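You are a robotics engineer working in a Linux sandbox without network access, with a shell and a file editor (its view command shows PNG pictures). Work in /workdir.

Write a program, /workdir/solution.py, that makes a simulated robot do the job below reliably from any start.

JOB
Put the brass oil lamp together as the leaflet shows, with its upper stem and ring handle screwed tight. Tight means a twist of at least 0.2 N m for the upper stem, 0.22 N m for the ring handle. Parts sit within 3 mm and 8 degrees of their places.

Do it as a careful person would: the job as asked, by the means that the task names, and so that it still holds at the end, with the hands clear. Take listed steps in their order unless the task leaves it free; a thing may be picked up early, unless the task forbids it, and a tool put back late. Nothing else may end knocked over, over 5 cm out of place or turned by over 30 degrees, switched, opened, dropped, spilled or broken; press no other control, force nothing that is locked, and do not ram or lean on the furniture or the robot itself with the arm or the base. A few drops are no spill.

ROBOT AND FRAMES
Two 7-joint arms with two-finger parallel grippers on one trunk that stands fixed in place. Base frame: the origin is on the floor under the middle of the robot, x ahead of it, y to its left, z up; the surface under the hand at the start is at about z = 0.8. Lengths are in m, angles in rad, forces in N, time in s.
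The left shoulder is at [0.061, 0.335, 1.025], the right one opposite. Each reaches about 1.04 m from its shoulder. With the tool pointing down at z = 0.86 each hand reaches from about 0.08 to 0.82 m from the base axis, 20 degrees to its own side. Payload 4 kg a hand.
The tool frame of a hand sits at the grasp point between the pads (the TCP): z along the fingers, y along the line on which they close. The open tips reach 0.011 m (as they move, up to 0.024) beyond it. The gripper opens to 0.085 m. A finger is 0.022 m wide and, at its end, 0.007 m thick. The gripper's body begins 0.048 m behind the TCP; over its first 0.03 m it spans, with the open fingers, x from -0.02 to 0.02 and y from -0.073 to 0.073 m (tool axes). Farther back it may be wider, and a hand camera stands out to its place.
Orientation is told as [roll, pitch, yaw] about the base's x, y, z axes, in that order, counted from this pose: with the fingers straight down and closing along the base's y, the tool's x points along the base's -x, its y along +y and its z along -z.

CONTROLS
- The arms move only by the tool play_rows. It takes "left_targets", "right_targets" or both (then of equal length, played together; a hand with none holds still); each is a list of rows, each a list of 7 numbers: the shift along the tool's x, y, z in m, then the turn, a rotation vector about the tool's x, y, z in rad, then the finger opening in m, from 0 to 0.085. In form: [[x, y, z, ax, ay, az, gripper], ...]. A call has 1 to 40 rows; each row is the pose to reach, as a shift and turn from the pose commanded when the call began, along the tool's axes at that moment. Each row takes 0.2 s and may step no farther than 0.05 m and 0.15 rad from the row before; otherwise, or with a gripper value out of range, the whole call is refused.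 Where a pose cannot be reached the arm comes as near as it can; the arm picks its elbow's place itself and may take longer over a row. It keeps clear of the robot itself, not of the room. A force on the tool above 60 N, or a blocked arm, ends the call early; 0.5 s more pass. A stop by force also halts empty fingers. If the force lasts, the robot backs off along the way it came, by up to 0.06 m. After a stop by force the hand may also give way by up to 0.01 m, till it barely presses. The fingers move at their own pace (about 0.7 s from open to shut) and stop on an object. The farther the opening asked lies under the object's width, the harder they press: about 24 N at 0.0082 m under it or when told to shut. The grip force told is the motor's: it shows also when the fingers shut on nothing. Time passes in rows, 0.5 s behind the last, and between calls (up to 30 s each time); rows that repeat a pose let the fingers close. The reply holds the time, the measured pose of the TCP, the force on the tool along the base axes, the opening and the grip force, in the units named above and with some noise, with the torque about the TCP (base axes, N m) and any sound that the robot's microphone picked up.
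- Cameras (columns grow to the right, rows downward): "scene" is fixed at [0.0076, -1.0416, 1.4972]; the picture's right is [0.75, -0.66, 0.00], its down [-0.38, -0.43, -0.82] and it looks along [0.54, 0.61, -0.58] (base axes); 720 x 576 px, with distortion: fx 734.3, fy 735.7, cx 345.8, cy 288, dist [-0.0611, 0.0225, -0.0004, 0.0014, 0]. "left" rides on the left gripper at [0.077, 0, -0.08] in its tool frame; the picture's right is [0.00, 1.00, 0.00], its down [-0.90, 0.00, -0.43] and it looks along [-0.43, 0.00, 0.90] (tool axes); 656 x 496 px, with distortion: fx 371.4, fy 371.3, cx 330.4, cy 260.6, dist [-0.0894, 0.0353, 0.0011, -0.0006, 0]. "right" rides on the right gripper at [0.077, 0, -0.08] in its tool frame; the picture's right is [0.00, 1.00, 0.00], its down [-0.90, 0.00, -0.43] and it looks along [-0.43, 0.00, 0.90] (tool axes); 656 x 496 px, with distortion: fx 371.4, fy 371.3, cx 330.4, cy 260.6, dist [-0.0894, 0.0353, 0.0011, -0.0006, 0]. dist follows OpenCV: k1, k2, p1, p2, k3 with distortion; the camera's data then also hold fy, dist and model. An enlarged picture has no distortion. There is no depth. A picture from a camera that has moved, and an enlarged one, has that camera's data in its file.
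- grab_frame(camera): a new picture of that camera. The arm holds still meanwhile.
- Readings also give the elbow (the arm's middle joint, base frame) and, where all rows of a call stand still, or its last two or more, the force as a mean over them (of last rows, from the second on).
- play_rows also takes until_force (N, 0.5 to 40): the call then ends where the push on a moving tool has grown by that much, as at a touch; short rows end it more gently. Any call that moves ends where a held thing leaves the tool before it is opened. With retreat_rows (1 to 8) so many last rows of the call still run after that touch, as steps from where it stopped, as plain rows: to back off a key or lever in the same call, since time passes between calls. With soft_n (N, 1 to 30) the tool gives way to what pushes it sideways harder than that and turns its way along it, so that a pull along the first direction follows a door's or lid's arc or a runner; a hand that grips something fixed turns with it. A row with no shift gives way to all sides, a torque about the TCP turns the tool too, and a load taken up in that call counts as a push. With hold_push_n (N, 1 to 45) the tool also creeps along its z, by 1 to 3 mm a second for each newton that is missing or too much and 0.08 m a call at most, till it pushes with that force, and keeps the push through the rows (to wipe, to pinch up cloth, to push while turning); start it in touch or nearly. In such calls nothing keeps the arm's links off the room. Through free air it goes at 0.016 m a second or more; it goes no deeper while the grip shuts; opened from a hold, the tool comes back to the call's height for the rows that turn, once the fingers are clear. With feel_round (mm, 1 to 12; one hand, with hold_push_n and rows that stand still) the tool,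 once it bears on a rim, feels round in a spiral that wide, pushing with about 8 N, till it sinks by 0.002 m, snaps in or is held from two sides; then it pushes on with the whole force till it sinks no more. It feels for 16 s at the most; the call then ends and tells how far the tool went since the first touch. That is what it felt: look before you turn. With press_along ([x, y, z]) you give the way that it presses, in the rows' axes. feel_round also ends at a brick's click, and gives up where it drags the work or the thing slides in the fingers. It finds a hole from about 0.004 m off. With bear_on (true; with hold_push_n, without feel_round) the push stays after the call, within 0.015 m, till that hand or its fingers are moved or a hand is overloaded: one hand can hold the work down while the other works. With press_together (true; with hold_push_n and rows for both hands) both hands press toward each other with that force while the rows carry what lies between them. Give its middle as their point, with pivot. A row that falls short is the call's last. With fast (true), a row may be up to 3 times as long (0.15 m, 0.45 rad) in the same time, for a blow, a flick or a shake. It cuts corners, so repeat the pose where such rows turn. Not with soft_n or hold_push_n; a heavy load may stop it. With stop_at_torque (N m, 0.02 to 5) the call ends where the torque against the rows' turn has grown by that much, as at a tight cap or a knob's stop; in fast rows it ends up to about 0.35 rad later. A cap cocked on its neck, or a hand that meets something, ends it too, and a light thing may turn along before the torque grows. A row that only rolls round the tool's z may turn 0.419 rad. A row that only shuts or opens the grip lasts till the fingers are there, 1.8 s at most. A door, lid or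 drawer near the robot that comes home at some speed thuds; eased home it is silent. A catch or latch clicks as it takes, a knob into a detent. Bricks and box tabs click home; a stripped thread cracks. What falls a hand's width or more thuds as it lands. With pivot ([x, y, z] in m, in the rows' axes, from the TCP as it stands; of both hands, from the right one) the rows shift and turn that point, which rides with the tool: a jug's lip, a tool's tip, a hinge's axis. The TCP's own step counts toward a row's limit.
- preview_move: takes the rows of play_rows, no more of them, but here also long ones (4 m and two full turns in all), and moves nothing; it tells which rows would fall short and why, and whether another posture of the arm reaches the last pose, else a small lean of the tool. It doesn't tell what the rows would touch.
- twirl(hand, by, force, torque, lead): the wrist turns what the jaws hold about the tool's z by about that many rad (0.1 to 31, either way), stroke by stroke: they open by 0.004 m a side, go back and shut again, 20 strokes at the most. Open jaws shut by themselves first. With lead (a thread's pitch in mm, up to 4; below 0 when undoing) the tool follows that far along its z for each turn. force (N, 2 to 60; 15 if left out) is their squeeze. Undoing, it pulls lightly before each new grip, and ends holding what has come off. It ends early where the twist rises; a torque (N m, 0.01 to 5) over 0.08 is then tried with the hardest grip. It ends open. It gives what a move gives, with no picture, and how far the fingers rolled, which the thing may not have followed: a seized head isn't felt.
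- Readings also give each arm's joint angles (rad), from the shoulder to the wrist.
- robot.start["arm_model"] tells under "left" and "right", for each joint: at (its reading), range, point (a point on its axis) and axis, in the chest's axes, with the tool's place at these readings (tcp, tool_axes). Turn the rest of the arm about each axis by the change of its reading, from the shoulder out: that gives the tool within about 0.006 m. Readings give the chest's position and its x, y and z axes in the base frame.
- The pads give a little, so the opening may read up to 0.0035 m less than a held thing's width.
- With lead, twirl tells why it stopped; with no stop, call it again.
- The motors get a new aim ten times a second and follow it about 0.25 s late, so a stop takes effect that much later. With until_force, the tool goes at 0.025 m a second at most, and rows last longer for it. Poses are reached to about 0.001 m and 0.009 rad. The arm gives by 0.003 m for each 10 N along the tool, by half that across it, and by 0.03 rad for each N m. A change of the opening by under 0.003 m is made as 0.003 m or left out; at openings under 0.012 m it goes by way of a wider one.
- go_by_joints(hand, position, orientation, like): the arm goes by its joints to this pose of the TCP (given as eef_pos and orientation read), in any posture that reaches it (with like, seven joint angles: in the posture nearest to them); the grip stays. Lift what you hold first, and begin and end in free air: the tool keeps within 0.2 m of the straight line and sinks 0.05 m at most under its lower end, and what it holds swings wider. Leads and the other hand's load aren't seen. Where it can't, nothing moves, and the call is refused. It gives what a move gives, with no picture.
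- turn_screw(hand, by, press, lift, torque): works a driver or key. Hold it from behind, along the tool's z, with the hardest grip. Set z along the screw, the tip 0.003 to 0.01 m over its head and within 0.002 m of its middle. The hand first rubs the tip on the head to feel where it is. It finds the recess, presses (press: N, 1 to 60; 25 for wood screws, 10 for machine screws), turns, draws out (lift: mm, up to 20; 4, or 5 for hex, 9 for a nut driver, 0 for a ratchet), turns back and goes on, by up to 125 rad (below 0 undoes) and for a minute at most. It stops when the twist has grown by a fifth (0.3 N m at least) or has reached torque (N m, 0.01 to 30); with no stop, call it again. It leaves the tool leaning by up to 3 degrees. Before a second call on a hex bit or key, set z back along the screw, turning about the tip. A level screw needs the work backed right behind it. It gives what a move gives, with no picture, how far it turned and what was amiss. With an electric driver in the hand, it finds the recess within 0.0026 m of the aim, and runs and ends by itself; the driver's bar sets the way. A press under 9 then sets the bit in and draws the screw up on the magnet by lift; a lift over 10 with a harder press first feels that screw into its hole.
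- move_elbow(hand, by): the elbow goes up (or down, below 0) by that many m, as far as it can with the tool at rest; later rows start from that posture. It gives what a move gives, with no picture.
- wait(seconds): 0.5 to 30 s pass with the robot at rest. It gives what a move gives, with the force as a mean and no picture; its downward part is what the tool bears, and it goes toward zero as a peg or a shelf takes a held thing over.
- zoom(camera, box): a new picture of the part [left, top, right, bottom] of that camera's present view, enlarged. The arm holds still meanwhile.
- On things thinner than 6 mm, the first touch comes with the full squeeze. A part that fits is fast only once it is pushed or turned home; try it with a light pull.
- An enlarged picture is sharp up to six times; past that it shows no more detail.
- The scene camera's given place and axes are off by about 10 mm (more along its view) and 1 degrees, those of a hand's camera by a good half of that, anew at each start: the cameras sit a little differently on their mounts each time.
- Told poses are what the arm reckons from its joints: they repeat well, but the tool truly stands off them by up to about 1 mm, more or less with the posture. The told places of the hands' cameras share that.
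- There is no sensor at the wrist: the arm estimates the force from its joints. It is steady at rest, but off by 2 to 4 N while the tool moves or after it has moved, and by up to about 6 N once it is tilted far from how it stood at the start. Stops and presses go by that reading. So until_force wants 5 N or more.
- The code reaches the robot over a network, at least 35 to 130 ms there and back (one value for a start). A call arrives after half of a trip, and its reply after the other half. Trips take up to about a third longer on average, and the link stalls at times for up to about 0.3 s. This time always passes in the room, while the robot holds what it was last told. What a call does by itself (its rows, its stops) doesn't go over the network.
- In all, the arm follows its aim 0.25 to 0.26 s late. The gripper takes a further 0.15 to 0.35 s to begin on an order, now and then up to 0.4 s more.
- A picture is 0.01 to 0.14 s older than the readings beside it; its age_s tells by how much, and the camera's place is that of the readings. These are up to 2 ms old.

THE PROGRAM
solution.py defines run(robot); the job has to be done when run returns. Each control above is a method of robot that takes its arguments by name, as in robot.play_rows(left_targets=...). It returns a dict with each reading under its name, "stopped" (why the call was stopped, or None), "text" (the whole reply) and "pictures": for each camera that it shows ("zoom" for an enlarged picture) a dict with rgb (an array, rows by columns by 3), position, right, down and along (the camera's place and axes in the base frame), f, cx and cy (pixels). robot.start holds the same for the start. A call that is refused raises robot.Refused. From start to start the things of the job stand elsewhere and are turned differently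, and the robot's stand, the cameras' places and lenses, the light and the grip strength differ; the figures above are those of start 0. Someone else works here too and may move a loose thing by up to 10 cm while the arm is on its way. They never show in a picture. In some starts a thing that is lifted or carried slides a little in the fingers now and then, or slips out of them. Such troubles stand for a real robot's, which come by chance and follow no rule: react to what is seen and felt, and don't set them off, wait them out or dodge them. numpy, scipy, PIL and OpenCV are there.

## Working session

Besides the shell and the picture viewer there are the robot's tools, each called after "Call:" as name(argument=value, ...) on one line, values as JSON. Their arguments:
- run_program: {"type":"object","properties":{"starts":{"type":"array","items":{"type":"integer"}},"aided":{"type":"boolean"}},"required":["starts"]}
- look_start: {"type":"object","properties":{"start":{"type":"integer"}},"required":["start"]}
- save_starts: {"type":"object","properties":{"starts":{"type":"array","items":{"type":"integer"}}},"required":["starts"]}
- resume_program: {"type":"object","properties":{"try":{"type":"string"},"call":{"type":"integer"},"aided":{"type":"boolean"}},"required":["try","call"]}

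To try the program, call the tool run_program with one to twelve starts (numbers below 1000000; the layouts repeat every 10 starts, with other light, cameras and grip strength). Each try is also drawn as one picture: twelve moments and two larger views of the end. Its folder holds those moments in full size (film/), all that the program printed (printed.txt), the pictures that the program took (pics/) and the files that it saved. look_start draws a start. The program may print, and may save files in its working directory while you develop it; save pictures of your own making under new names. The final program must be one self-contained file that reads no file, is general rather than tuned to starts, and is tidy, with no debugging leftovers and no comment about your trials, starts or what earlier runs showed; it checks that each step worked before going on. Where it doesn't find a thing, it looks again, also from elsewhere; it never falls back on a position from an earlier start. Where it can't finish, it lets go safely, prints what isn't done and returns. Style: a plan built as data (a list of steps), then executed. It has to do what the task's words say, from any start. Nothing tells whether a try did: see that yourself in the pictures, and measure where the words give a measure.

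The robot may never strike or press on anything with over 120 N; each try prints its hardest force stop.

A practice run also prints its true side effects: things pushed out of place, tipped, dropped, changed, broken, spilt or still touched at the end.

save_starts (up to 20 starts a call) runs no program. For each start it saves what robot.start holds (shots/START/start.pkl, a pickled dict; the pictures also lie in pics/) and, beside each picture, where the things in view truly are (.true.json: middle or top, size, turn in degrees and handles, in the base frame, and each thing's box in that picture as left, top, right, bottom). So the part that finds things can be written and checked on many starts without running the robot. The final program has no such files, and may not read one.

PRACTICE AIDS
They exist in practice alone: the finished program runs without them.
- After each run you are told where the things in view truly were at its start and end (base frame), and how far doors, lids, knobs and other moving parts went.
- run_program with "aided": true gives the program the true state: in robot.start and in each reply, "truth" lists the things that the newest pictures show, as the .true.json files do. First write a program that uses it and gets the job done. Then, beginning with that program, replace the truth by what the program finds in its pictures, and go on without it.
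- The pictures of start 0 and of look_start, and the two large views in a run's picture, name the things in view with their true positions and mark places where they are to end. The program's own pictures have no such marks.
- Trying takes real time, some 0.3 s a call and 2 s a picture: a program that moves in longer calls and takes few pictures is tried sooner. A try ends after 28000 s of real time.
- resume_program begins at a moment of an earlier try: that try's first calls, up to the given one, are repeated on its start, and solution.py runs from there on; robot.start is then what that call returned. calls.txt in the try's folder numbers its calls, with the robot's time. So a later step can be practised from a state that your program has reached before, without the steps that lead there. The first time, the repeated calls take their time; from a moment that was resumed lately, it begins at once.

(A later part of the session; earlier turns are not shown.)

View /workdir/runs/051_start90/film.png

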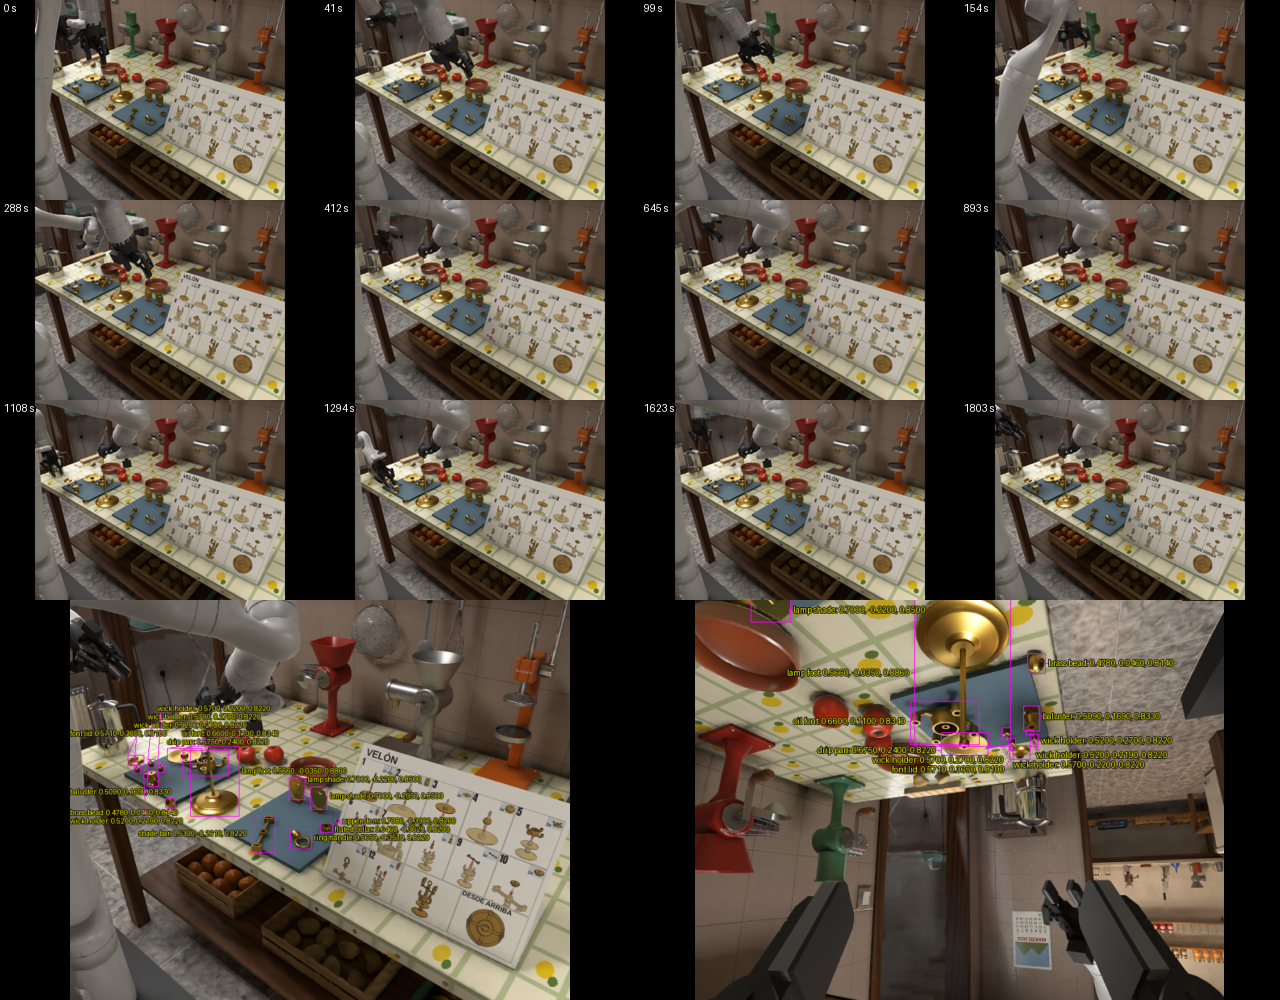

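```bash
cd /workdir; cat dev.py; cat lg.py; cat src/i_survey.py
```

```text
"""dev helpers: loads src modules into one namespace"""
import glob,os,sys,pickle,time,json
sys.path.insert(0,'/workdir')
for _f in sorted(glob.glob('/workdir/src/[a-x]_*.py')):
    exec(compile(open(_f).read(),_f,'exec'),globals())
def keep(v,*a,**k): return v
VERBOSE=True
def note(*w):
    if VERBOSE: print(*map(_fmt,w))
from mont import mont
from lg import load
def overlay(v,bodies,others=(),crop=None,up=1,gamma=0.75,flip=False,col=None):
    im=(255*(v.rgb/255.)**gamma).astype(np.uint8)
    if up!=1: im=cv2.resize(im,None,fx=up,fy=up,interpolation=cv2.INTER_CUBIC)
    allp=[]
    for i,(s,T) in enumerate(bodies):
        at,n,l,o=visible_edges(v,s,T,[*others,*[b for j,b in enumerate(bodies) if j!=i],*fingers_in(v)],most=3000)
        uv=(v.project(at)[0]+.5)*up-.5; allp.append(uv)
        for p,k,nn in zip(uv,o,n):
            t=np.array([nn[1],-nn[0]])*1.5
            cv2.line(im,tuple(((p-t)*16).astype(int).tolist()),tuple(((p+t)*16).astype(int).tolist()),col or ((255,0,255) if k else (0,255,255)),1,cv2.LINE_AA,4)
    if crop is not None and len(np.concatenate(allp)):
        P=np.concatenate(allp);a=np.maximum(P.min(0)-crop,0).astype(int);b=(P.max(0)+crop).astype(int);im=im[a[1]:b[1],a[0]:b[0]]
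    return np.ascontiguousarray(im[::-1,::-1] if flip else im)
def views(run,name='views.pkl'):
    out=[];f=open(f'/workdir/runs/{run}/{name}','rb')
    while True:
        try: tag,d,more=pickle.load(f)
        except EOFError: return out
        v=View.__new__(View);v.__dict__.update(d);v.rgb=cv2.imdecode(d['rgb'],1);v._layers=None;v.tag=tag;v.more=more;out.append(v)
KIND={k.name:k for k in KINDS}
def truth(start):
    d={}
    for c in ('scene','left','right'):
        for t in json.load(open(f'/workdir/shots/{start%10}/pics/000_{c}.true.json'))['things']: d[(t['name'],tuple(t['centre']))]=t
    return [t for t in d.values() if t['name'] in KIND]
def truth_thing(t):
    k=KIND[t['name']];R=rot(UP*t['yaw']*DEG)
    return Thing(k,pose(R,np.array(t['centre'])-R@k.shape.middle))
def state(run,name):
    f=sorted(glob.glob(f'/workdir/runs/{run}/state_*_{name}.pkl'))[0]
    return restore(f,None)
def survey_views(run):
    b,arms=state(run,'survey')[:2]
    for a in arms.values(): a.gain=np.ones(3,np.float32)
    V=[arms[v.hand].correct(v) for v in views(run) if v.tag=='survey']
    for a in arms.values(): balance(a,V[::2],b.table)
    return b,arms,[arms[v.hand].correct(v) for v in V]
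SURVEYS=['011_start10','011_start11','011_start12','011_start13','010_start4','010_start5','011_start16','011_start17','012_start18','012_start19']
def start_of(run): return int(run.split('start')[1])
CLOSE=['013_start2%d'%i for i in range(5)]+['014_start2%d'%i for i in range(5,10)]
import pickle,cv2,numpy as np
np.set_printoptions(precision=4,suppress=True,linewidth=160)
def load(run,name='log.pkl'):
    L=pickle.load(open(f'/workdir/runs/{run}/{name}','rb'))
    for p in L: p['rgb']=cv2.imdecode(p['rgb'],1)
    return L


# ---------------------------------------------------------------- what the first pictures tell of cameras and table

CLOTH = np.array([184.0, 177.0, 152.0])
PAD_ERROR = np.array([0.15, 0.05, 0.15]) * MM


def field_points(cell):
    """The middles of the cells of a level grid over the table; rows run along x."""
    return FIELD_ORIGIN + cell * np.moveaxis(np.indices((FIELD_SIZE / cell).round().astype(int)), 0, -1)


def onto_field(view, image, height, cell):
    return view.onto_plane(image, (*FIELD_ORIGIN, height), cell, tuple((FIELD_SIZE / cell).round().astype(int)))


def silhouette(view, shape, T, mask=None, shrink=1):
    """Paints what a shape covers in a view."""
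    mask = np.zeros(view.size[::-1] // shrink, np.uint8) if mask is None else mask
    front = (shape.normals * (apply(inv(T), view.eye) - shape.faces[:, 0])).sum(1) > 0
    uv, depth = view.project(apply(T, shape.faces[front]))
    for quad in (uv[depth.min(1) > 0.01] * 8 / shrink).round().astype(np.int32):
        cv2.fillConvexPoly(mask, quad, 1, shift=3)
    return mask


def unhidden(view):
    """Marks the pixels that show the scene, not the hand or the picture's rim."""
    mask = silhouette(view, *fingers_in(view)[0])
    mask[:3] = mask[-3:] = mask[:, :3] = mask[:, -3:] = 1
    return 1 - cv2.dilate(mask, np.ones((13, 13), np.uint8))


def peak(scores):
    """Where a match is best, from the middle of the search and to a fraction of a cell; None if it is poor."""
    at = np.array(np.unravel_index(scores.argmax(), scores.shape))
    if scores.max() < 0.85 or at.min() == 0 or at.max() == len(scores) - 1:
        return None
    S = scores[at[0] - 1:at[0] + 2, at[1] - 1:at[1] + 2]
    mixed = (S[0, 0] + S[2, 2] - S[0, 2] - S[2, 0]) / 4
    curve = np.array([[S[0, 1] + S[2, 1] - 2 * S[1, 1], mixed], [mixed, S[1, 0] + S[1, 2] - 2 * S[1, 1]]])
    if np.linalg.eigvalsh(curve)[1] > -0.004:
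        return None
    return at - len(scores) // 2 - np.linalg.solve(curve, [S[2, 1] - S[0, 1], S[1, 2] - S[1, 0]]) / 2


def match_marks(views, table, reach, half=14):
    """Finds marks on the table in several views: rows of the mark's number, the view's number and its ray."""
    plans = [onto_field(view, view.rgb[..., 1] // 2 + view.rgb[..., 2] // 2, table, MM) for view in views]
    valid = [np.packbits(cv2.erode(onto_field(view, unhidden(view), table, MM), np.ones((33, 33))), 1) for view in views]
    free = np.pad(np.ones(np.array(plans[0].shape) - 80, np.uint8), 40)
    rows = []
    for plan, shown in zip(plans, valid):
        corners = cv2.goodFeaturesToTrack(cv2.GaussianBlur(plan, (0, 0), 1.5), 150, 0.002, 28,
                                          mask=np.unpackbits(shown, 1) & free, blockSize=15)
        for c, r in [] if corners is None else corners.reshape(-1, 2).astype(int).tolist():
            def patch(image, size):
                return np.log(image[r - size:r + size + 1, c - size:c + size + 1] + np.float32(10))
            mark, seen = patch(plan, half), []
            for k, view in enumerate(views):
                if mark.std() < 0.35 and valid[k][r, c // 8] & 128 >> c % 8:
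                    at = peak(cv2.matchTemplate(patch(plans[k], half + reach), mark, cv2.TM_CCOEFF_NORMED))
                    if at is not None:
                        spot = np.r_[FIELD_ORIGIN + (at + (r, c)) * MM, table]
                        seen.append((len(rows), k, *view.rays(view.project(spot)[0])))
            if len(seen) >= 3:
                rows += seen
                cv2.circle(free, (c, r), 20, 0, -1)
    return np.array(rows).reshape(-1, 5)


def grasp_point(arm, views):
    """Where a hand's camera sees the TCP, in its own axes, from the open pads that stay the same in all its pictures."""
    own = [view for view in views if view.hand == arm.hand]
    view = copy.copy(own[0])
    view.rgb = np.median([view.rgb for view in own], 0).astype(np.uint8)
    view.T, view.tool = CAMERA @ arm.mount, pose(p=-UP)
    pads = Guess(open_pads(), np.eye(4), (3 * MM,) * 3 + (0.005,) * 3, np.eye(4))
    fit([pads], [view], reaches=(4, 2.5, 1.5, 0.8, 0.5))
    note("pads", arm.hand, pads.support, pads.T[:3, 3] / MM)  # dev
    return apply(inv(view.T), pads.T[:3, 3]) if pads.support > 0.5 else None


def calibrate(arms, views, table):
    """Finds how each hand's camera sits from its pads and from marks on the table seen from many sides; gives the table's height."""
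    for arm in arms.values():
        arm.camera_offset = np.mean([(view.told_tool @ CAMERA - view.told)[:3, 3] for view in views if view.hand == arm.hand], 0)
    spread = np.array([*([0.012] * 3 + [8 * MM] * 3 + [0.5 * MM] * 3) * 2, 0.5 * MM])
    x = np.zeros(len(spread))

    def cameras(x):
        for arm, own in zip(arms.values(), x[:18].reshape(2, 9)):
            arm.mount, arm.offset = pose(rot(own[:3]), own[3:6]), own[6:]
        return np.array([arms[view.hand].correct(view).T for view in views])

    for reach, scale in ((18, 2 * MM), (5, 0.5 * MM), (4, 0.3 * MM)):
        cameras(x)
        rows = match_marks(views, table + x[18], reach)
        if len(rows) < 100:
            raise Trouble("the table shows too few marks to set the cameras by")
        mark, seen_by = np.unique(rows[:, 0], return_inverse=True)[1], rows[:, 1].astype(int)
        weight = np.ones(len(rows))
        tcps = [(arm, tcp) for arm in arms.values() if reach < 10 and (tcp := grasp_point(arm, views)) is not None]

        def mean(values):
            return (np.bincount(mark, weight * values) / np.bincount(mark, weight))[mark]

        def misses(x):
            T = cameras(x)[seen_by]
            ray = (T[:, :3, :3] @ rows[:, 2:, None])[..., 0]
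            at = T[:, :2, 3] + ray[:, :2] * ((table + x[18] - T[:, 2, 3]) / ray[:, 2])[:, None]
            return (at - np.stack([mean(at[:, 0]), mean(at[:, 1])], 1)) / scale

        def errors(x):
            marks = misses(x) * np.sqrt(0.1 * weight)[:, None]
            return np.concatenate([marks.ravel(), x / spread, *(apply(CAMERA @ arm.mount, tcp) / PAD_ERROR for arm, tcp in tcps)])

        for slack in np.maximum(3 - 0.5 * np.arange(10), 1):
            square = (misses(x) ** 2).sum(1)
            weight = 1 / (1 + (square + mean(square)) / slack ** 2 / 2) ** 2
            error = errors(x)
            J = np.stack([(errors(x + step) - error) / 1e-5 for step in 1e-5 * np.eye(len(x))], 1)
            x = x - np.linalg.solve(J.T @ J, J.T @ error)
        note("calibrated", len(rows), np.median(np.sqrt(square)) * scale / MM)  # dev
    cameras(x)
    return table + x[18]


def balance(arm, views, table, cell=4 * MM):
    """Evens out a camera's brightness and colour cast by the pale ground of the tablecloth."""
    own = [view for view in views if view.hand == arm.hand]
    middle = np.abs(field_points(cell)[..., 0] - 0.71) < 0.19
    colours = np.concatenate([onto_field(view, view.rgb, table, cell)[middle & (onto_field(view, unhidden(view), table, cell) > 0)]
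                              for view in own]) + np.float32(1)
    pale = colours[colours[:, 1] > np.percentile(colours[:, 1], 60)]
    arm.gain = np.float32(CLOTH / np.median(pale / pale[:, 1:2], 0) / np.median(pale[:, 1]))
    for view in own:
        arm.correct(view)


def find_mats(views, table, cell=2 * MM):
    """The blue mats as (shape, pose)."""
    blue = shown = 0
    for view in views:
        r, g, b = np.moveaxis(np.log(cv2.blur(view.rgb, (3, 3)) * view.gain + 12), 2, 0)
        free = unhidden(view)
        blue = blue + onto_field(view, ramp(b - r, 0.12, 0.28).astype(np.float32) * free, table + MAT_THICKNESS, cell)
        shown = shown + onto_field(view, free.astype(np.float32), table + MAT_THICKNESS, cell)
    mask = cv2.morphologyEx((blue > 0.65 * shown + 0.5).astype(np.uint8), cv2.MORPH_OPEN, np.ones((3, 3)))
    labels = ndimage.label(cv2.dilate(mask, np.ones((13, 13))))[0] * mask
    mats = []
    for k in np.nonzero(np.bincount(labels.ravel())[1:] * cell ** 2 > 0.01)[0] + 1:
        middle, size, angle = cv2.minAreaRect((field_points(cell)[labels == k] / MM).astype(np.float32))
        shape = Shape(prism(oblong(size[0] / 2 - 0.5, size[1] / 2 - 0.5), 0, MAT_THICKNESS / MM))
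        mats.append((shape, shifted(spin(angle * DEG), (middle[0] * MM, middle[1] * MM, table))))
    return mats


def stereo_points(a, b):
    """The points of the room that two views, side by side, both show."""
    if (inv(a.T) @ b.T)[0, 3] < 0:
        a, b = b, a
    x = unit(b.eye - a.eye)
    y = unit(np.cross(a.T[:3, 2], x))
    R = np.stack([x, y, np.cross(x, y)], 1)

    def level(view, image):
        return cv2.warpPerspective(image, a.K @ R.T @ view.T[:3, :3] @ np.linalg.inv(view.K), tuple(view.size))

    def detail(view):
        grey = np.log(cv2.GaussianBlur(view.rgb.sum(2, dtype=np.float32), (0, 0), 0.8) + 30)
        return level(view, np.clip(128 + 250 * (grey - cv2.GaussianBlur(grey, (0, 0), 6)), 0, 255).astype(np.uint8))

    matcher = cv2.StereoSGBM_create(4, 112, 7, 400, 3000, 1, 31, 12, 150, 1)
    left, right = (np.pad(detail(view), ((0, 0), (116, 0)), constant_values=128) for view in (a, b))
    shift = matcher.compute(left, right)[:, 116:].astype(np.float32) / 16
    grid = np.moveaxis(np.indices(shift.shape, np.float32)[::-1], 0, -1)
    textured = cv2.blur(np.abs(cv2.Sobel(left[:, 116:], cv2.CV_32F, 1, 0)), (9, 9)) > 22
    in_both = level(a, unhidden(a)) & cv2.remap(level(b, unhidden(b)), grid[..., 0] - shift, grid[..., 1], cv2.INTER_NEAREST)
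    known = (shift > 4) & textured & (in_both > 0) & (grid % 2 == 0).all(-1)
    depth = a.K[0, 0] * np.linalg.norm(b.eye - a.eye) / shift[known]
    return (a.eye + (a.rays(grid[known]) * depth[:, None]) @ R.T).astype(np.float32)


def find_edge(clouds, table):
    """The table's front edge, as the slope and offset of x over y."""
    points = np.concatenate([cloud[np.abs(cloud[:, 2] - table) < 5 * MM] for cloud in clouds])
    bands = np.arange(-0.3, 0.31, 0.1)
    fronts = [np.percentile(np.r_[points[np.abs(points[:, 1] - y) < 0.05, 0], 0.6], 2) for y in bands]
    return tuple(stats.theilslopes(fronts, bands)[:2])


def find_relief(views, clouds, table, cell=0.01):
    """The height of whatever stands on the table, over a grid."""
    shape = (*(FIELD_SIZE / cell).round().astype(int), 40)
    corner = np.r_[FIELD_ORIGIN, table]
    hits, passed = np.zeros((2, *shape), np.int8)
    for points in clouds:
        hits += np.histogramdd(points, shape, np.c_[corner, corner + cell * np.array(shape)])[0] >= 5
    hits = np.where(hits > 0, ndimage.maximum_filter(hits, 3), 0)
    voxels = corner + cell * (np.argwhere(hits) + 0.5)
    for view, points in zip(views, clouds):
        uv, depth = view.project(points)
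        nearest = np.full(view.size // 4 + 1, np.inf)
        np.minimum.at(nearest, tuple((uv[view.inside(uv)] // 4).astype(int).T), depth[view.inside(uv)])
        uv, depth = view.project(voxels)
        behind = ndimage.minimum_filter(nearest, 4)[tuple(np.clip(uv // 4, 0, view.size // 4).astype(int).T)]
        passed[hits > 0] += view.inside(uv) & np.isfinite(behind) & (behind > depth + 0.025)
    solid = hits > 2 * passed
    labels = ndimage.label(ndimage.binary_dilation(solid, np.ones((3, 3, 3))))[0]
    solid &= (np.bincount(labels[solid], minlength=labels.max() + 1) >= 12)[labels]
    return ndimage.grey_closing(np.where(solid.any(2), (39.5 - solid[..., ::-1].argmax(2)) * cell, 0), 3)


def clutter_points(bench, relief, cell=0.01):
    """Points over the things in the relief that are neither mats nor parts of the lamp, and over the unseen backs of high ones."""
    at = np.dstack([field_points(cell) + cell / 2, bench.table + relief])
    tall = at[..., 2] > np.maximum(bench.ground(at, 0.015), bench.table) + 0.018
    parts = cKDTree(np.concatenate([np.empty((0, 3))] + [apply(thing.T, thing.kind.shape.cloud(6 * MM)) for thing in bench.things]))
    tall &= parts.query(at, distance_upper_bound=0.03)[0] > 0.022
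    labels = ndimage.label(tall, np.ones((3, 3)))[0]
    tall &= np.bincount(labels.ravel())[labels] >= 5
    height = np.where(tall, relief + cell / 2, 0)
    height = np.maximum(height, ndimage.maximum_filter1d(height * (height > 0.15), 5, axis=0, origin=2))
    tall = height > 0
    low = np.maximum(ndimage.minimum_filter(height, 3), cell / 2)
    columns = [np.c_[np.tile(spot[:2], (len(z), 1)), bench.table + z]
               for spot, a, b in zip(at[tall], low[tall], height[tall]) for z in [np.arange(b, a - cell / 2, -cell)]]
    return np.concatenate([np.empty((0, 3)), *columns])
```

```bash
cd /workdir; cat src/j_find.py src/e_fit.py
```

```text
# ---------------------------------------------------------------- where wide pictures show brass

PLAN_CELL = 2.5 * MM
LARGE = (PAN, FOOT, FONT, BAR)


@dataclass(eq=False)
class Site:
    """A place that deserves a close look, with the sorts of part that may lie there."""
    centre: np.ndarray
    radius: float
    kinds: list
    views: list = field(default_factory=list)
    verdict: tuple = (None, None, 0.0)


def brass_plan(bench, views):
    """For each cell of the table's plan, how well the views agree that brass stands over it, and at what height."""
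    heights = bench.table + np.arange(6, 50, 2.5) * MM
    total = np.zeros((len(heights), *field_points(PLAN_CELL).shape), np.uint16)
    for view in views:
        covered = np.zeros(view.size[::-1], np.uint8)
        for thing in bench.things:
            silhouette(view, *thing.body, covered)
        for layer, z in zip(total, heights):
            layer += onto_field(view, view.brass * (1 - covered[..., None]), z, PLAN_CELL)
    brass = total[..., 0] / np.maximum(total[..., 1], np.float32(640))
    brass *= heights[:, None, None] > bench.ground(np.dstack([field_points(PLAN_CELL), brass[0]])) + 4 * MM
    return brass.max(0), np.tensordot(heights, brass ** 6, 1) / (brass ** 6 + 1e-9).sum(0)


def footprint(points, shape):
    """Marks the cells of a plan under points that are given from its corner."""
    mask = np.zeros(shape, np.uint8)
    mask[tuple(np.clip((points[:, :2] / PLAN_CELL).round().astype(int), 0, np.array(shape) - 1).T)] = 1
    return cv2.morphologyEx(mask, cv2.MORPH_CLOSE, np.ones((3, 3)))


def find_sites(bench, views, wanted):
    """Places where the wanted sorts of part may lie, the likeliest first."""
    plan, height = brass_plan(bench, views)
    spots, sites = np.dstack([field_points(PLAN_CELL), height]), []

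    def claim(points):
        plan[cv2.dilate(footprint(points - (*FIELD_ORIGIN, 0), plan.shape), np.ones((5, 5))) > 0] = 0.3

    for thing in bench.things:
        claim(apply(thing.T, thing.kind.shape.cloud(2 * MM)))
    for kind in (kind for kind in LARGE if kind in wanted):
        matches = []
        for turn in spin(np.arange(0, 2 * np.pi / kind.turns, 4 * DEG) if kind.turns else np.zeros(1)):
            inside = footprint(apply(turn, kind.shape.cloud(2 * MM)) + 32 * PLAN_CELL, (65, 65))
            beside = cv2.dilate(inside, np.ones((7, 7))) - cv2.dilate(inside, np.ones((3, 3)))
            score = cv2.filter2D(plan, -1, inside / inside.sum() - beside / beside.sum())
            matches.append((score.max(), spots[np.unravel_index(score.argmax(), plan.shape)], turn))
        score, centre, turn = max(matches, key=lambda match: match[0])
        if score > 0.15:
            claim(apply(turn, kind.shape.cloud(2 * MM)) + centre)
            sites.append(Site(np.r_[centre[:2], bench.ground(centre[None])[0] + kind.height / 2], kind.shape.radius + 0.012, [kind]))
    small, peaks = list(dict.fromkeys(kind for kind in wanted if kind not in LARGE)), []
    smooth = cv2.GaussianBlur(plan, (0, 0), 0.8) * (np.abs(bench.ground(spots) - bench.table) < 0.05)
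    while small and smooth.max() > 0.55:
        top = np.unravel_index(smooth.argmax(), plan.shape)
        labels = ndimage.label(smooth > smooth[top] - 0.15)[0]
        blob = (labels == labels[top]) & (np.linalg.norm((spots - spots[top])[..., :2], axis=2) < 0.075)
        if ndimage.distance_transform_edt(blob).max() * PLAN_CELL < 0.033:
            centre = spots[blob].mean(0)
            near_mat = np.mean([bench.ground(centre[None], border)[0] > bench.table for border in (0.03, 0.06, 0.1, 0.15)])
            peaks.append((smooth[top] + 0.3 * near_mat, Site(centre, 0.05, small)))
        labels = ndimage.label(smooth > 0.5)[0]
        smooth[cv2.dilate(blob.astype(np.uint8), np.ones((5, 5))) > 0] = 0
        smooth[(labels == labels[top]) & (cv2.dilate(blob.astype(np.uint8), np.ones((13, 13))) > 0)] = 0
    return sites + [site for _, site in sorted(peaks, key=lambda peak: -peak[0])]


@functools.cache
def resting(kind):
    """The rotations in which a sort of part stays put on a level top, the upright one first."""
    centre = kind.shape.cloud(2.5 * MM).mean(0)
    planes = ConvexHull(kind.shape.vertices - centre).equations
    under = -planes[:, :3] * planes[:, 3:]
    steady = planes[(under @ planes[:, :3].T + planes[:, 3]).max(1) < 0.05 * MM]
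    for nudge in rot(np.r_[np.eye(3), -np.eye(3)] * 8 * DEG):
        met = (steady[:, :3] @ nudge @ planes[:, :3].T / -planes[:, 3]).argmax(1)
        steady = steady[angle_between(planes[met, :3], steady[:, :3]) < 35 * DEG]
    downs = [-UP]
    for down in steady[np.argsort(-steady[:, 3]), :3]:
        alike = spin(np.arange(0, 1, 1 / (kind.turns or 72)) * 2 * np.pi)[:, :3, :3] @ down
        alike = np.r_[alike, alike * (1, 1, -1)] if kind.flips else alike
        if kind is not FOOT and angle_between(alike[:, None], downs).min() > 20 * DEG:
            downs.append(down if kind.turns else np.array([0, -np.hypot(*down[:2]), down[2]]))
    return [swing(down, -UP) for down in downs]


# ---------------------------------------------------------------- telling which part lies at a site, and how

LOOSE, LEVEL = (4 * MM,) * 3 + (0.2,) * 3, (4 * MM,) * 3 + (0.004, 0.004, 0.2)


class Outlines:
    """The brass in a site's pictures on a coarse grid, for trying silhouettes against."""
    HALF, SHIFT = 80, 40

    def __init__(self, bench, site):
        self.site, self.cell = site, site.radius / 50
        self.steps = np.mgrid[-24:25:1.5, -24:25:1.5, -18:25:1.5].reshape(3, -1).T * self.cell
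        self.maps, size = [], 2 * self.HALF
        known = [apply(T, shape.cloud(1.5 * MM)) for shape, T in bench.bodies()[len(bench.mats):]
                 if np.linalg.norm(apply(T, shape.middle) - site.centre) < shape.radius + 3 * site.radius]
        for view in site.views:
            uv, depth = view.project(site.centre)
            scale = depth / view.K[0, 0] / self.cell
            crop = cv2.warpAffine(cv2.blur(view.brass, (max(1, round(1 / scale)),) * 2),
                                  np.c_[np.eye(2) * scale, self.HALF - uv * scale], (size, size)) / np.float32(255)

            def cells(points, view=view, uv=uv, scale=scale):
                return ((view.project(points)[0] - uv) * scale).round().astype(int)

            evidence = 2 * crop[..., 0] - crop[..., 1]
            for points in known:
                evidence *= 1 - self.splat(cells(points) + self.HALF, (size, size))
            moved = np.clip(cells(site.centre + self.steps) + self.SHIFT, 0, 2 * self.SHIFT)
            self.maps.append((cells, np.pad(evidence, size), moved @ (1, 2 * self.SHIFT + 1)))

    @staticmethod
    def splat(cells, size):
        mask = np.zeros((size[1] + 4, size[0] + 4), np.float32)
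        mask[tuple((cells[((cells >= 0) & (cells < size)).all(1)] + 2).T[::-1])] = 1
        return cv2.morphologyEx(mask, cv2.MORPH_CLOSE, np.ones((3, 3)))[2:-2, 2:-2]

    def match(self, kind, R, middle):
        """Where a part so turned covers most brass and least else: that area, its share of the silhouette and the pose."""
        cloud = kind.shape.cloud(1.5 * MM if kind not in LARGE else 2 * MM)
        points = (cloud[(cloud[:, 2] >= kind.brass[0] * MM) & (cloud[:, 2] <= kind.brass[1] * MM)] - kind.shape.middle) @ R.T + middle
        total, area = 0, 0
        for cells, evidence, moved in self.maps:
            at = cells(points) - cells(middle)
            low, size = at.min(0), np.ptp(at, axis=0) + 1
            mask, (x, y) = self.splat(at - low, size), low + 3 * self.HALF - self.SHIFT
            window = evidence[y:y + size[1] + 2 * self.SHIFT, x:x + size[0] + 2 * self.SHIFT]
            total, area = total + cv2.matchTemplate(window, mask, cv2.TM_CCORR).ravel()[moved], area + mask.sum()
        best = total.argmax()
        return Match(kind, total[best], total[best] / area, R, self.site.centre + self.steps[best])

    def climb(self, match):
        """Turns a match while that makes it better."""
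        axes = np.eye(3)[:3 if match.kind.turns else 2]
        for angle in np.array([20, 20, 10, 10, 5]) * DEG * min(1, 0.04 / match.kind.shape.radius):
            tried = [self.match(match.kind, match.R @ turn, match.middle) for turn in rot(np.r_[axes, -axes] * angle)]
            match = max([match, *tried], key=lambda match: match.area)
        return match


@dataclass
class Match:
    kind: Kind
    area: float
    share: float
    R: np.ndarray
    middle: np.ndarray


def attitudes(kind, R):
    """Rotations that stand for all the ways in which a part may rest so."""
    on_end = abs(R[2, 2]) > 0.999
    period = 2 * np.pi / kind.turns if on_end and kind.turns else 2 * np.pi
    count = 1 if on_end and not kind.turns else int(np.ceil(period / np.clip(8 * MM / kind.shape.radius, 6 * DEG, 30 * DEG)))
    return spin(np.arange(count) * period / count)[:, :3, :3] @ R


def settled(bench, kind, T, views, slack, without=()):
    """A guess at a part's pose, fitted to its close pictures."""
    guess = Guess(kind.shape, T, slack)
    fit([guess], views, bench.bodies(without), np.multiply((3, 2, 1.2, 0.7, 0.5), 2 if kind in LARGE else 1), 0.7 * MM)
    return guess


def recognise(bench, site):
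    """The missing part that best explains a site's pictures and how well they bear it out, or (None, 0)."""
    kinds = [kind for kind in site.kinds if kind in bench.missing]
    if len(site.views) < 2 or not kinds:
        return None, 0.0
    outlines, level, free = Outlines(bench, site), [], []
    for kind, R in ((kind, R) for kind in kinds for R in resting(kind)):
        tried = sorted((outlines.match(kind, R, site.centre) for R in attitudes(kind, R)), key=lambda match: -match.area)
        level += tried[:1] + [match for match in tried if angle_between(match.R[:, 2], tried[0].R[:, 2]) > 120 * DEG][:1]
    most = max(100, *(match.area for match in level))
    for match in sorted((outlines.climb(match) for match in level if match.area > 0.55 * most), key=lambda match: -match.area):
        if not any(other.kind is match.kind and angle_between(other.R[:, 2], match.R[:, 2]) < 12 * DEG for other in free):
            free.append(match)
    free = [match for match in free if match.area > 0.7 * free[0].area][:8]
    rated = []
    for match in free + [match for match in level if match.area > 0.5 * most and any(match.kind is other.kind for other in free)]:
        on_end = abs(match.R[2, 2]) > 0.9999
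        guess = settled(bench, match.kind, pose(match.R, match.middle - match.R @ match.kind.shape.middle), site.views,
                        LEVEL if on_end else LOOSE)
        evidence = (guess.borne.sum() - 0.3 * guess.shown.sum()) * (1 + 0.1 * on_end + 0.1 * (guess.T[2, 2] > 0.8))
        rated.append((evidence, guess.support, Thing(match.kind, guess.T)))
    for view in site.views:
        view.forget()
    note('rated', site.centre / MM, len(site.views), *[(t.kind.name, np.degrees(np.arccos(min(1, t.T[2, 2]))), e / MM, s) for e, s, t in sorted(rated, key=lambda r: -r[0])[:3]])  # dev
    _, support, thing = max(rated, key=lambda entry: entry[0], default=(0, 0.0, None))
    return thing, support


def verdict(bench, site):
    """What recognise makes of a site; it is asked again only where something has changed."""
    near = [thing for thing in bench.things if np.linalg.norm(thing.middle - site.centre) < thing.kind.shape.radius + 1.5 * site.radius]
    known, thing, _ = site.verdict
    if known != (len(site.views), near) or (thing and thing.kind not in bench.missing):
        site.verdict = (len(site.views), near), *recognise(bench, site)
    return site.verdict[1:]


def overlaps(bench, thing):
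    """Whether a thing would lie in the place of a known one."""
    tree = cKDTree(apply(thing.T, thing.kind.shape.cloud(3 * MM)))
    others = [apply(other.T, other.kind.shape.cloud(3 * MM)) for other in bench.things if other is not thing]
    return any((tree.query(points, distance_upper_bound=0.01)[0] < 2.5 * MM).sum() > 0.2 * min(tree.n, len(points)) for points in others)


def accept(bench, sites):
    """Notes the parts that the pictures of these sites bear out, the clearest first; gives the sites that are left."""
    for least in (0.62, 0.55, 0.5, 0.47):
        for site in list(sites):
            thing, support = verdict(bench, site)
            if support > least and not overlaps(bench, thing):
                bench.add(thing)
                sites = [other for other in sites if other is not site]
    return sites

# ---------------------------------------------------------------- fitting shapes to pictures

def first_hit(view, uv, bodies):
    """The depth at which the rays through these pixels first meet a (shape, pose) of the list."""
    depth = np.full(len(uv), np.inf)
    if not len(uv):
        return depth
    rays, low, high = view.rays(uv), uv.min(0), uv.max(0)
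    for shape, T in bodies:
        C = inv(view.T) @ T
        x = apply(C, shape.middle)
        if x[2] > 2 * shape.radius:
            centre, reach = (view.K @ x)[:2] / x[2], 1.6 * view.K[0, 0] * shape.radius / (x[2] - shape.radius)
            if (centre + reach < low).any() or (centre - reach > high).any():
                continue
        normals = shape.normals @ C[:3, :3].T
        offset = (normals * apply(C, shape.faces[:, 0])).sum(1)
        faces = apply(C, shape.faces[offset < 0].reshape(-1, 3)).reshape(-1, 4, 3)
        normals, offset = normals[offset < 0], offset[offset < 0]
        walls = np.cross(faces, np.roll(faces, -1, 1)).astype(np.float32)
        flat = rays.astype(np.float32)
        within = flat @ walls[:, 0].T <= 0
        for k in (1, 2, 3):
            within &= flat @ walls[:, k].T <= 0
        ray, face = np.nonzero(within)
        np.minimum.at(depth, ray, offset[face] / np.minimum((rays[ray] * normals[face]).sum(1), -1e-9))
    return depth


def visible_edges(view, shape, T, others, most=260):
    """Points on the outline and sharp edges of a shape that a view shows.

    Gives their places, outward directions in the picture, the lengths they stand for and
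    whether each lies on the outline against the background.
    """
    sight = unit(shape.edge_at - apply(inv(T), view.eye))
    facing = (shape.edge_normals * sight[:, None]).sum(2)
    contour = facing[:, 0] * facing[:, 1] < 0
    k = np.nonzero(contour | (shape.edge_sharp & (facing.max(1) < 0)))[0]
    k = k[view.inside(view.project(apply(T, shape.edge_at[k]))[0], 4)]
    share = max(1.0, len(k) / (2 * most))
    k = k[(np.arange(int(len(k) / share)) * share).astype(int)]
    at = apply(T, shape.edge_at[k])
    across = np.cross(shape.edge_along[k], sight[k])
    length = shape.edge_length[k] * np.linalg.norm(across, axis=1) * share
    across = unit(across) * np.where((across * shape.edge_normals[k].sum(1)).sum(1) < 0, -1, 1)[:, None]
    uv, depth = view.project(at)
    tangent = unit(view.project(at + MM * shape.edge_along[k] @ T[:3, :3].T)[0] - uv)
    normal = tangent[:, ::-1] * (1, -1)
    normal *= np.where((normal * (view.project(at + MM * across @ T[:3, :3].T)[0] - uv)).sum(1) < 0, -1, 1)[:, None]
    pixel = (view.K[0, 0] / depth)[:, None]
    own = first_hit(view, uv + normal * pixel * 0.15 * MM, [(shape, T)])
    keep = own > depth - 0.8 * MM
    outline = contour[k] & np.isinf(own)
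    if others and keep.any():
        beside = np.concatenate([(uv + normal * pixel * side * MM)[keep] for side in (-0.7, 0.7)])
        keep[keep] = first_hit(view, beside, others).reshape(2, -1).min(0) > depth[keep] - 1 * MM
    return at[keep], normal[keep], length[keep], outline[keep]


def find_edges(view, at, normal, outline, reach):
    """How far along its normal (m) the picture shows each edge point, and how clearly."""
    uv, depth = view.project(at)
    pixel = view.K[0, 0] / depth
    step = np.maximum(reach * pixel / 12, 0.5)
    index = np.arange(-16, 17)
    line = uv[:, None] + normal[:, None] * (step[:, None] * index)[..., None]
    aside = (normal[:, ::-1] * (1, -1) * np.clip(0.3 * MM * pixel, 0.7, 2.5)[:, None])[:, None]
    profile = sum(cv2.remap(view.layers, (line + side * aside).astype(np.float32), None, cv2.INTER_LINEAR,
                            borderMode=cv2.BORDER_REPLICATE) for side in (-1, 0, 1)) / 3
    wide = (step < 0.8)[:, None, None]
    slope = np.where(wide, profile[:, 6:-2] - profile[:, 2:-6], profile[:, 5:-3] - profile[:, 3:-5])
    contrast = np.sqrt((slope[..., :3] ** 2) @ np.float32([1, 3, 3]))
    total = np.cumsum(profile[..., 3], 1) - profile[..., 3] / 2
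    drop = (2 * total[:, 4:-4] - total[:, :-8] - total[:, 8:]) / 4
    strength = contrast / (contrast + 0.35) * np.where(outline[:, None], 0.45 + 0.9 * np.maximum(drop, -0.3), 0.6)
    offset = index[4:-4] * (step / pixel)[:, None]
    best = (strength * np.exp(-0.5 * (offset / reach) ** 2))[:, 1:-1].argmax(1) + 1
    rows = np.arange(len(at))
    for _ in range(2):
        best = np.clip(best + contrast[rows[:, None], best[:, None] + (-1, 0, 1)].argmax(1) - 1, 1, 23)
    a, b, c = (contrast[rows, best + d] for d in (-1, 0, 1))
    fine = np.clip((a - c) / np.minimum(2 * (a - 2 * b + c), -1e-6), -0.5, 0.5)
    return offset[rows, best] + fine * step / pixel, strength[rows, best]


@dataclass
class Guess:
    """Where a shape is thought to be, and how far that may be off along and about the axes of a frame.

    swell: by how much the true outline may be fuller or leaner than the shape's.
    A fit moves it, and notes for each view how long its visible edges are and how much of them the picture bears out.
    """
    shape: Shape
    T: np.ndarray
    slack: tuple
    frame: np.ndarray = None
    swell: float = 0.0
    shown: np.ndarray = None
    borne: np.ndarray = None

    @property
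    def support(self):
        return self.borne.sum() / max(self.shown.sum(), 1e-9)

    @property
    def clear(self):
        """Whether the pictures together, or one of them alone, bear the guess out."""
        return (self.borne.sum() > 0.4 * self.shown.sum() + 2 * MM) or (self.borne > 0.45 * self.shown + 5 * MM).any()


def fit(guesses, views, others=(), reaches=(4, 2.5, 1.5, 0.8), drifts=0.0, together=0.0):
    """Moves the guesses till their edges lie on those in the views; gives each view's drift, then their slide as one.

    drifts tells how far each camera may be off, together how far that slide may be; a guess with a frame keeps out of it.
    """
    frames = [pose(p=apply(guess.T, guess.shape.middle)) if guess.frame is None else guess.frame for guess in guesses]
    starts = [guess.T for guess in guesses]
    drifts = np.r_[np.repeat(np.broadcast_to(drifts, len(views)), 3), together, together, 0]
    prior = np.maximum(np.r_[np.ravel([(*guess.slack, guess.swell) for guess in guesses]), drifts], 1e-6) ** -2
    state = np.zeros(len(prior))
    own, offsets = state[:7 * len(guesses)].reshape(-1, 7), state[7 * len(guesses):].reshape(-1, 3)
    for reach in reaches:
        found = [np.empty((0, 5 + len(state)))]
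        for (n, guess), (k, view) in itertools.product(enumerate(guesses), enumerate(views)):
            about = [*others, *((other.shape, other.T) for other in guesses if other is not guess)]
            about = [(shape, shifted(T, offsets[k])) for shape, T in about] + fingers_in(view)
            at, normal, length, outline = visible_edges(view, guess.shape, shifted(guess.T, offsets[k]), about)
            if len(at) >= 3:
                uv, depth = view.project(at)
                push = np.c_[normal, -(normal * view.rays(uv)[:, :2]).sum(1)] @ view.T[:3, :3].T
                local, J = push @ frames[n][:3, :3], np.zeros((len(at), len(state)))
                J[:, 7 * n:7 * n + 7] = np.c_[local, np.cross(apply(inv(frames[n]), at) - own[n, :3], local), outline]
                J[:, own.size + 3 * k:own.size + 3 * k + 3], J[:, -3:] = push, push * (guess.frame is None)
                found.append(np.c_[(*find_edges(view, at, normal, outline, reach * MM), length * np.where(outline, 1.0, 0.6),
                                    depth / view.K[0, 0], np.full(len(at), n * len(views) + k), J)])
        (gap, strength, length, size, pair), J = np.concatenate(found)[:, :5].T, np.concatenate(found)[:, 5:]
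        sharp, move = np.maximum(0.15 * MM, 0.45 * size), np.zeros(len(state))
        for tolerance in (0.6, 0.4, 0.25, 0.2, 0.2):
            scale = np.maximum(sharp, tolerance * reach * MM)
            w = np.maximum(strength, 0) * length / (3 * MM) / (scale ** 2 + (gap - J @ move) ** 2) ** 2 * scale ** 2
            move = np.linalg.solve(J.T @ (J * w[:, None]) + np.diag(prior), J.T @ (w * gap) - prior * state)
        offsets += move[own.size:].reshape(-1, 3)
        close = np.exp(-0.5 * ((gap - J @ move) / (2 * sharp)) ** 2) * ramp(strength, 0.05, 0.25)
        shown, borne = (np.bincount(pair.astype(int), length * share, len(guesses) * len(views)).reshape(len(guesses), -1)
                        for share in (1.0, close))
        for n, (guess, step) in enumerate(zip(guesses, move[:own.size].reshape(-1, 7))):
            own[n, :6] = np.r_[own[n, :3] + step[:3], rotvec(rot(step[3:6]) @ rot(own[n, 3:6]))]
            change = frames[n] @ pose(rot(own[n, 3:6]), own[n, :3]) @ inv(frames[n])
            guess.T = shifted(change @ starts[n], offsets[-1] * (guess.frame is None))
            guess.shown, guess.borne = shown[n], borne[n]
    return offsets
```

```bash
cd /workdir; grep '^#' runs/051_start90/log.txt | sed -n 1,75p | cut -c1-200
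```

```text
# 75 cpu4 calibrated 1720 0.75
# 75 cpu8 pads left 0.66 [ 4.3  -0.39 -0.12]
# 75 cpu8 pads right 0.76 [0.72 0.4  0.2 ]
# 75 cpu8 calibrated 1592 0.41
# 75 cpu12 pads left 0.68 [-0.09  0.    0.01]
# 75 cpu12 pads right 0.76 [ 0.03  0.   -0.01]
# 75 cpu12 calibrated 1354 0.36
# 75 cpu17 sites 17 (lamp foot oil font drip pan shade bar lamp shade lamp shade font lid upper stem ring handle baluster brass bead fluted collar wick holder wick holder wick holder wick holder)
# 148 cpu20 rated [672.5  237.5  822.27] 3 (drip pan 0.77 296.03 0.50) (drip pan 0.77 296.03 0.50) (drip pan 179.19 227.12 0.53)
# 148 cpu21 rated [647.5  -60.   886.37] 3 (lamp foot 0.21 1084.05 0.79) (lamp foot 0.25 992.36 0.79)
# 148 cpu22 rated [660.   110.   834.37] 3 (oil font 0.31 597.74 0.48) (oil font 0.31 597.74 0.48) (oil font 179.92 -151.53 0.23)
# 148 cpu23 rated [ 530.   -260.    822.37] 3 (shade bar 1.54 608.37 0.67) (shade bar 0.06 488.76 0.58) (shade bar 179.91 222.87 0.46)
# 148 cpu25 rated [ 721.43 -399.93  827.76] 3 (upper stem 92.50 392.07 0.76) (upper stem 92.42 388.59 0.76) (baluster 89.81 26.29 0.34)
# 148 cpu26 rated [ 569.1  -335.05  827.36] 3 (ring handle 101.59 368.52 0.79) (ring handle 101.59 368.07 0.79)
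# 148 cpu28 rated [477.5   46.25 817.16] 3 (brass bead 116.44 86.09 0.58) (brass bead 63.56 86.09 0.58) (brass bead 59.75 84.44 0.57)
# 148 cpu30 rated [ 701.25 -219.58  833.27] 3 (lamp shade 0.10 406.74 0.78) (lamp shade 0.16 372.68 0.78) (font lid 98.70 -4.15 0.29)
# 148 cpu32 rated [509.6  168.15 830.05] 3 (baluster 0.05 113.97 0.45) (baluster 0.05 113.97 0.45) (baluster 179.99 42.82 0.36)
# 148 cpu34 rated [ 701.54 -294.17  832.16] 3 (lamp shade 0.12 389.73 0.80) (lamp shade 0.12 389.73 0.80) (font lid 98.66 16.63 0.33)
# 148 cpu36 rated [ 646.76 -363.58  825.7 ] 3 (fluted collar 0.06 204.98 0.64) (fluted collar 0.06 204.68 0.64) (fluted collar 178.82 106.01 0.48)
# 148 cpu37 rated [521.25 220.   823.79] 3 (wick holder 0.02 82.14 0.52) (wick holder 0.02 82.14 0.52)
# 148 cpu37 rated [520.83 268.61 824.84] 3 (wick holder 0.02 82.42 0.53) (wick holder 0.02 82.42 0.53)
# 148 cpu38 rated [535.04 -94.64 816.69] 3 (font lid 0.11 421.50 0.77) (font lid 0.11 421.50 0.77) (font lid 179.97 199.74 0.58)
# 148 cpu39 rated [ 551.56 -363.44  822.76] 3
# 148 cpu39 rated [ 574.5  -367.    820.85] 3
# 148 cpu39 rated [570.   220.5  822.58] 3 (wick holder 2.07 96.21 0.58) (wick holder 0.03 95.03 0.55)
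# 148 cpu40 rated [672.5  237.5  822.27] 3 (drip pan 0.77 296.03 0.50) (drip pan 0.77 296.03 0.50) (drip pan 179.19 227.12 0.53)
# 148 cpu41 rated [660.   110.   834.37] 3 (oil font 0.31 597.74 0.48) (oil font 0.31 597.74 0.48) (oil font 179.92 -151.53 0.23)
# 148 cpu42 rated [509.6  168.15 830.05] 3 (baluster 0.05 113.97 0.45) (baluster 0.05 113.97 0.45) (baluster 179.99 42.82 0.36)
# 148 cpu42 rated [521.25 220.   823.79] 3 (wick holder 0.02 82.14 0.52) (wick holder 0.02 82.14 0.52)
# 148 cpu42 rated [520.83 268.61 824.84] 3 (wick holder 0.02 82.42 0.53) (wick holder 0.02 82.42 0.53)
# 148 cpu43 rated [509.6  168.15 830.05] 3 (baluster 0.05 113.97 0.45) (baluster 0.05 113.97 0.45) (baluster 179.99 42.82 0.36)
# 148 cpu44 sites 3 (baluster wick holder)
# 169 cpu46 rated [509.6  168.15 830.05] 5 (baluster 0.16 219.33 0.47) (baluster 0.16 219.33 0.47) (baluster 179.93 75.18 0.36)
# 169 cpu47 rated [ 798.85 -194.42  812.77] 3 (wick holder 86.94 -41.46 0.18) (wick holder 86.94 -41.46 0.18) (wick holder 88.60 -54.66 0.14)
# 169 cpu47 rated [570.36 270.   823.56] 3 (wick holder 0.02 78.86 0.51) (wick holder 0.02 78.86 0.51)
# 169 cpu48 rated [ 798.85 -194.42  812.77] 3
# 169 cpu49 sites 2 (baluster)
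# 187 cpu53 rated [509.6  168.15 830.05] 7 (baluster 0.09 233.13 0.43) (baluster 0.09 233.13 0.43) (baluster 179.97 67.46 0.34)
# 187 cpu54 rated [838.75 533.36 828.75] 3 (baluster 33.83 -56.03 0.23) (baluster 85.67 -67.20 0.20) (baluster 150.80 -70.33 0.20)
# 187 cpu56 sites 2 (baluster)
# 202 cpu58 rated [928.8  538.51 825.26] 3 (baluster 95.51 -36.11 0.24) (baluster 95.51 -36.11 0.24) (baluster 97.67 -53.25 0.22)
# 202 cpu58 CHECKPOINT survey
# 202 cpu59 spot [565.98 -35.   800.37] [650.82 -59.02 799.61] (-0.00 0.45)
# 202 cpu60 plan font lid 24 4 left 1.60 w20 | tilt 25 az -85 camz 0.42 open 38 c 0.19 | tilt 25 az 60 camz 0.42 open 38 c 0.86
# 210 cpu60 pick font lid left [0.89] [249.] [-1.14  0.02  0.06] 0.00
# 213 cpu60 gripped 19.20 20.00 20.5
# 220 cpu61 sites 1 (font lid baluster)
# 228 cpu62 rated [570.   365.   810.37] 3 (font lid 0.04 88.13 0.40) (font lid 0.04 88.13 0.40) (font lid 176.29 61.34 0.40)
# 228 cpu62 sites 1 (font lid baluster)
# 232 cpu63 rated [570.   365.   810.37] 5 (font lid 0.07 108.94 0.37) (font lid 0.07 108.94 0.37) (font lid 175.30 88.63 0.38)
# 232 cpu65 plan lamp foot 24 1 right 0.40 w8 | tilt 35 az 50 camz 0.57 open 26 c 0.16 | tilt 35 az 75 camz 0.57 open 26 c 0.20
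# 239 cpu65 pick lamp foot right [0.84] [391.] [-1.11 -0.68  0.01] 0.00
# 242 cpu65 gripped 8.10 7.80 20.4
# 251 cpu66 slid [-0.84 -0.19  0.  ]
# 251 cpu66 check lamp foot [0.34 0.9 ] [624. 391.] [-0.02 -0.    0.37] [0. 0. 0.]
# 251 cpu66 CHECKPOINT s0
# 292 cpu68 brassiness shade bar 0.55
# 292 cpu68 brassiness upper stem 0.80
# 292 cpu68 brassiness ring handle 0.67
# 292 cpu68 brassiness lamp shade 0.73
# 292 cpu68 brassiness lamp shade 0.72
# 292 cpu68 brassiness fluted collar 0.66
# 292 cpu68 brassiness brass bead 0.62
# 292 cpu68 brassiness wick holder 0.36
# 292 cpu68 brassiness drip pan 0.79
# 292 cpu68 brassiness wick holder 0.40
# 292 cpu68 brassiness wick holder 0.42
# 292 cpu68 brassiness oil font 0.77
# 292 cpu68 brassiness wick holder 0.39
# 292 cpu69 sites 7 (font lid baluster wick holder wick holder wick holder wick holder)
# 323 cpu71 rated [509.48 167.74 830.83] 3 (baluster 0.14 177.15 0.52) (baluster 0.14 177.15 0.52) (baluster 179.98 41.01 0.36)
# 323 cpu71 rated [521.25 220.   823.45] 3 (wick holder 0.02 106.14 0.59) (wick holder 0.02 106.14 0.59)
# 323 cpu72 rated [520.83 268.61 824.85] 3 (wick holder 0.02 100.14 0.57) (wick holder 0.02 100.14 0.57)
# 323 cpu73 rated [570.58 364.68 818.24] 3 (font lid 2.69 140.95 0.47) (font lid 177.14 123.05 0.50) (font lid 0.08 111.44 0.42)
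# 323 cpu74 rated [570.   220.5  822.48] 3 (wick holder 2.03 107.95 0.62) (wick holder 0.01 102.21 0.58) (wick holder 95.06 -16.85 0.25)
```

```bash
cd /workdir; cat tmp/v.py; O=1 python3 -m tmp.v 051_start90 site 130 202 8 0.3
```

```text
"""montage of kept views: run tag(s) first_call last_call [cols] [scale]; O=1 overlays expected, O=2 fitted"""
from dev import *
run,tags,a,b=sys.argv[1:5];cols=int(sys.argv[5]) if sys.argv[5:] else 4;sc=float(sys.argv[6]) if sys.argv[6:] else .55
ims=[];O=os.environ.get('O')
for v in views(run):
    if v.tag in tags.split(',') and int(a)<=v.more['call']<=int(b):
        m=v.more;bodies=[(KIND[m['kind']].shape,m['T'])] if 'kind' in m and O else []
        if 'host' in m and bodies: bodies.append((KIND[m['host']].shape,m['H']))
        others=[(KIND[n].shape,T) for n,T in m.get('others',[])]
        if 'fitted' in m and O: bodies,others=[(KIND[n].shape,T) for n,T in m['fitted']],[]
        im=overlay(v,bodies,others,flip=v.T[2,1]>0)
        cv2.putText(im,'%d %s %s'%(m['call'],v.tag,v.hand[0]),(5,30),0,1,(255,0,0),2);ims.append(im)
mont(ims,'tmp/o.png',cols,sc)
```

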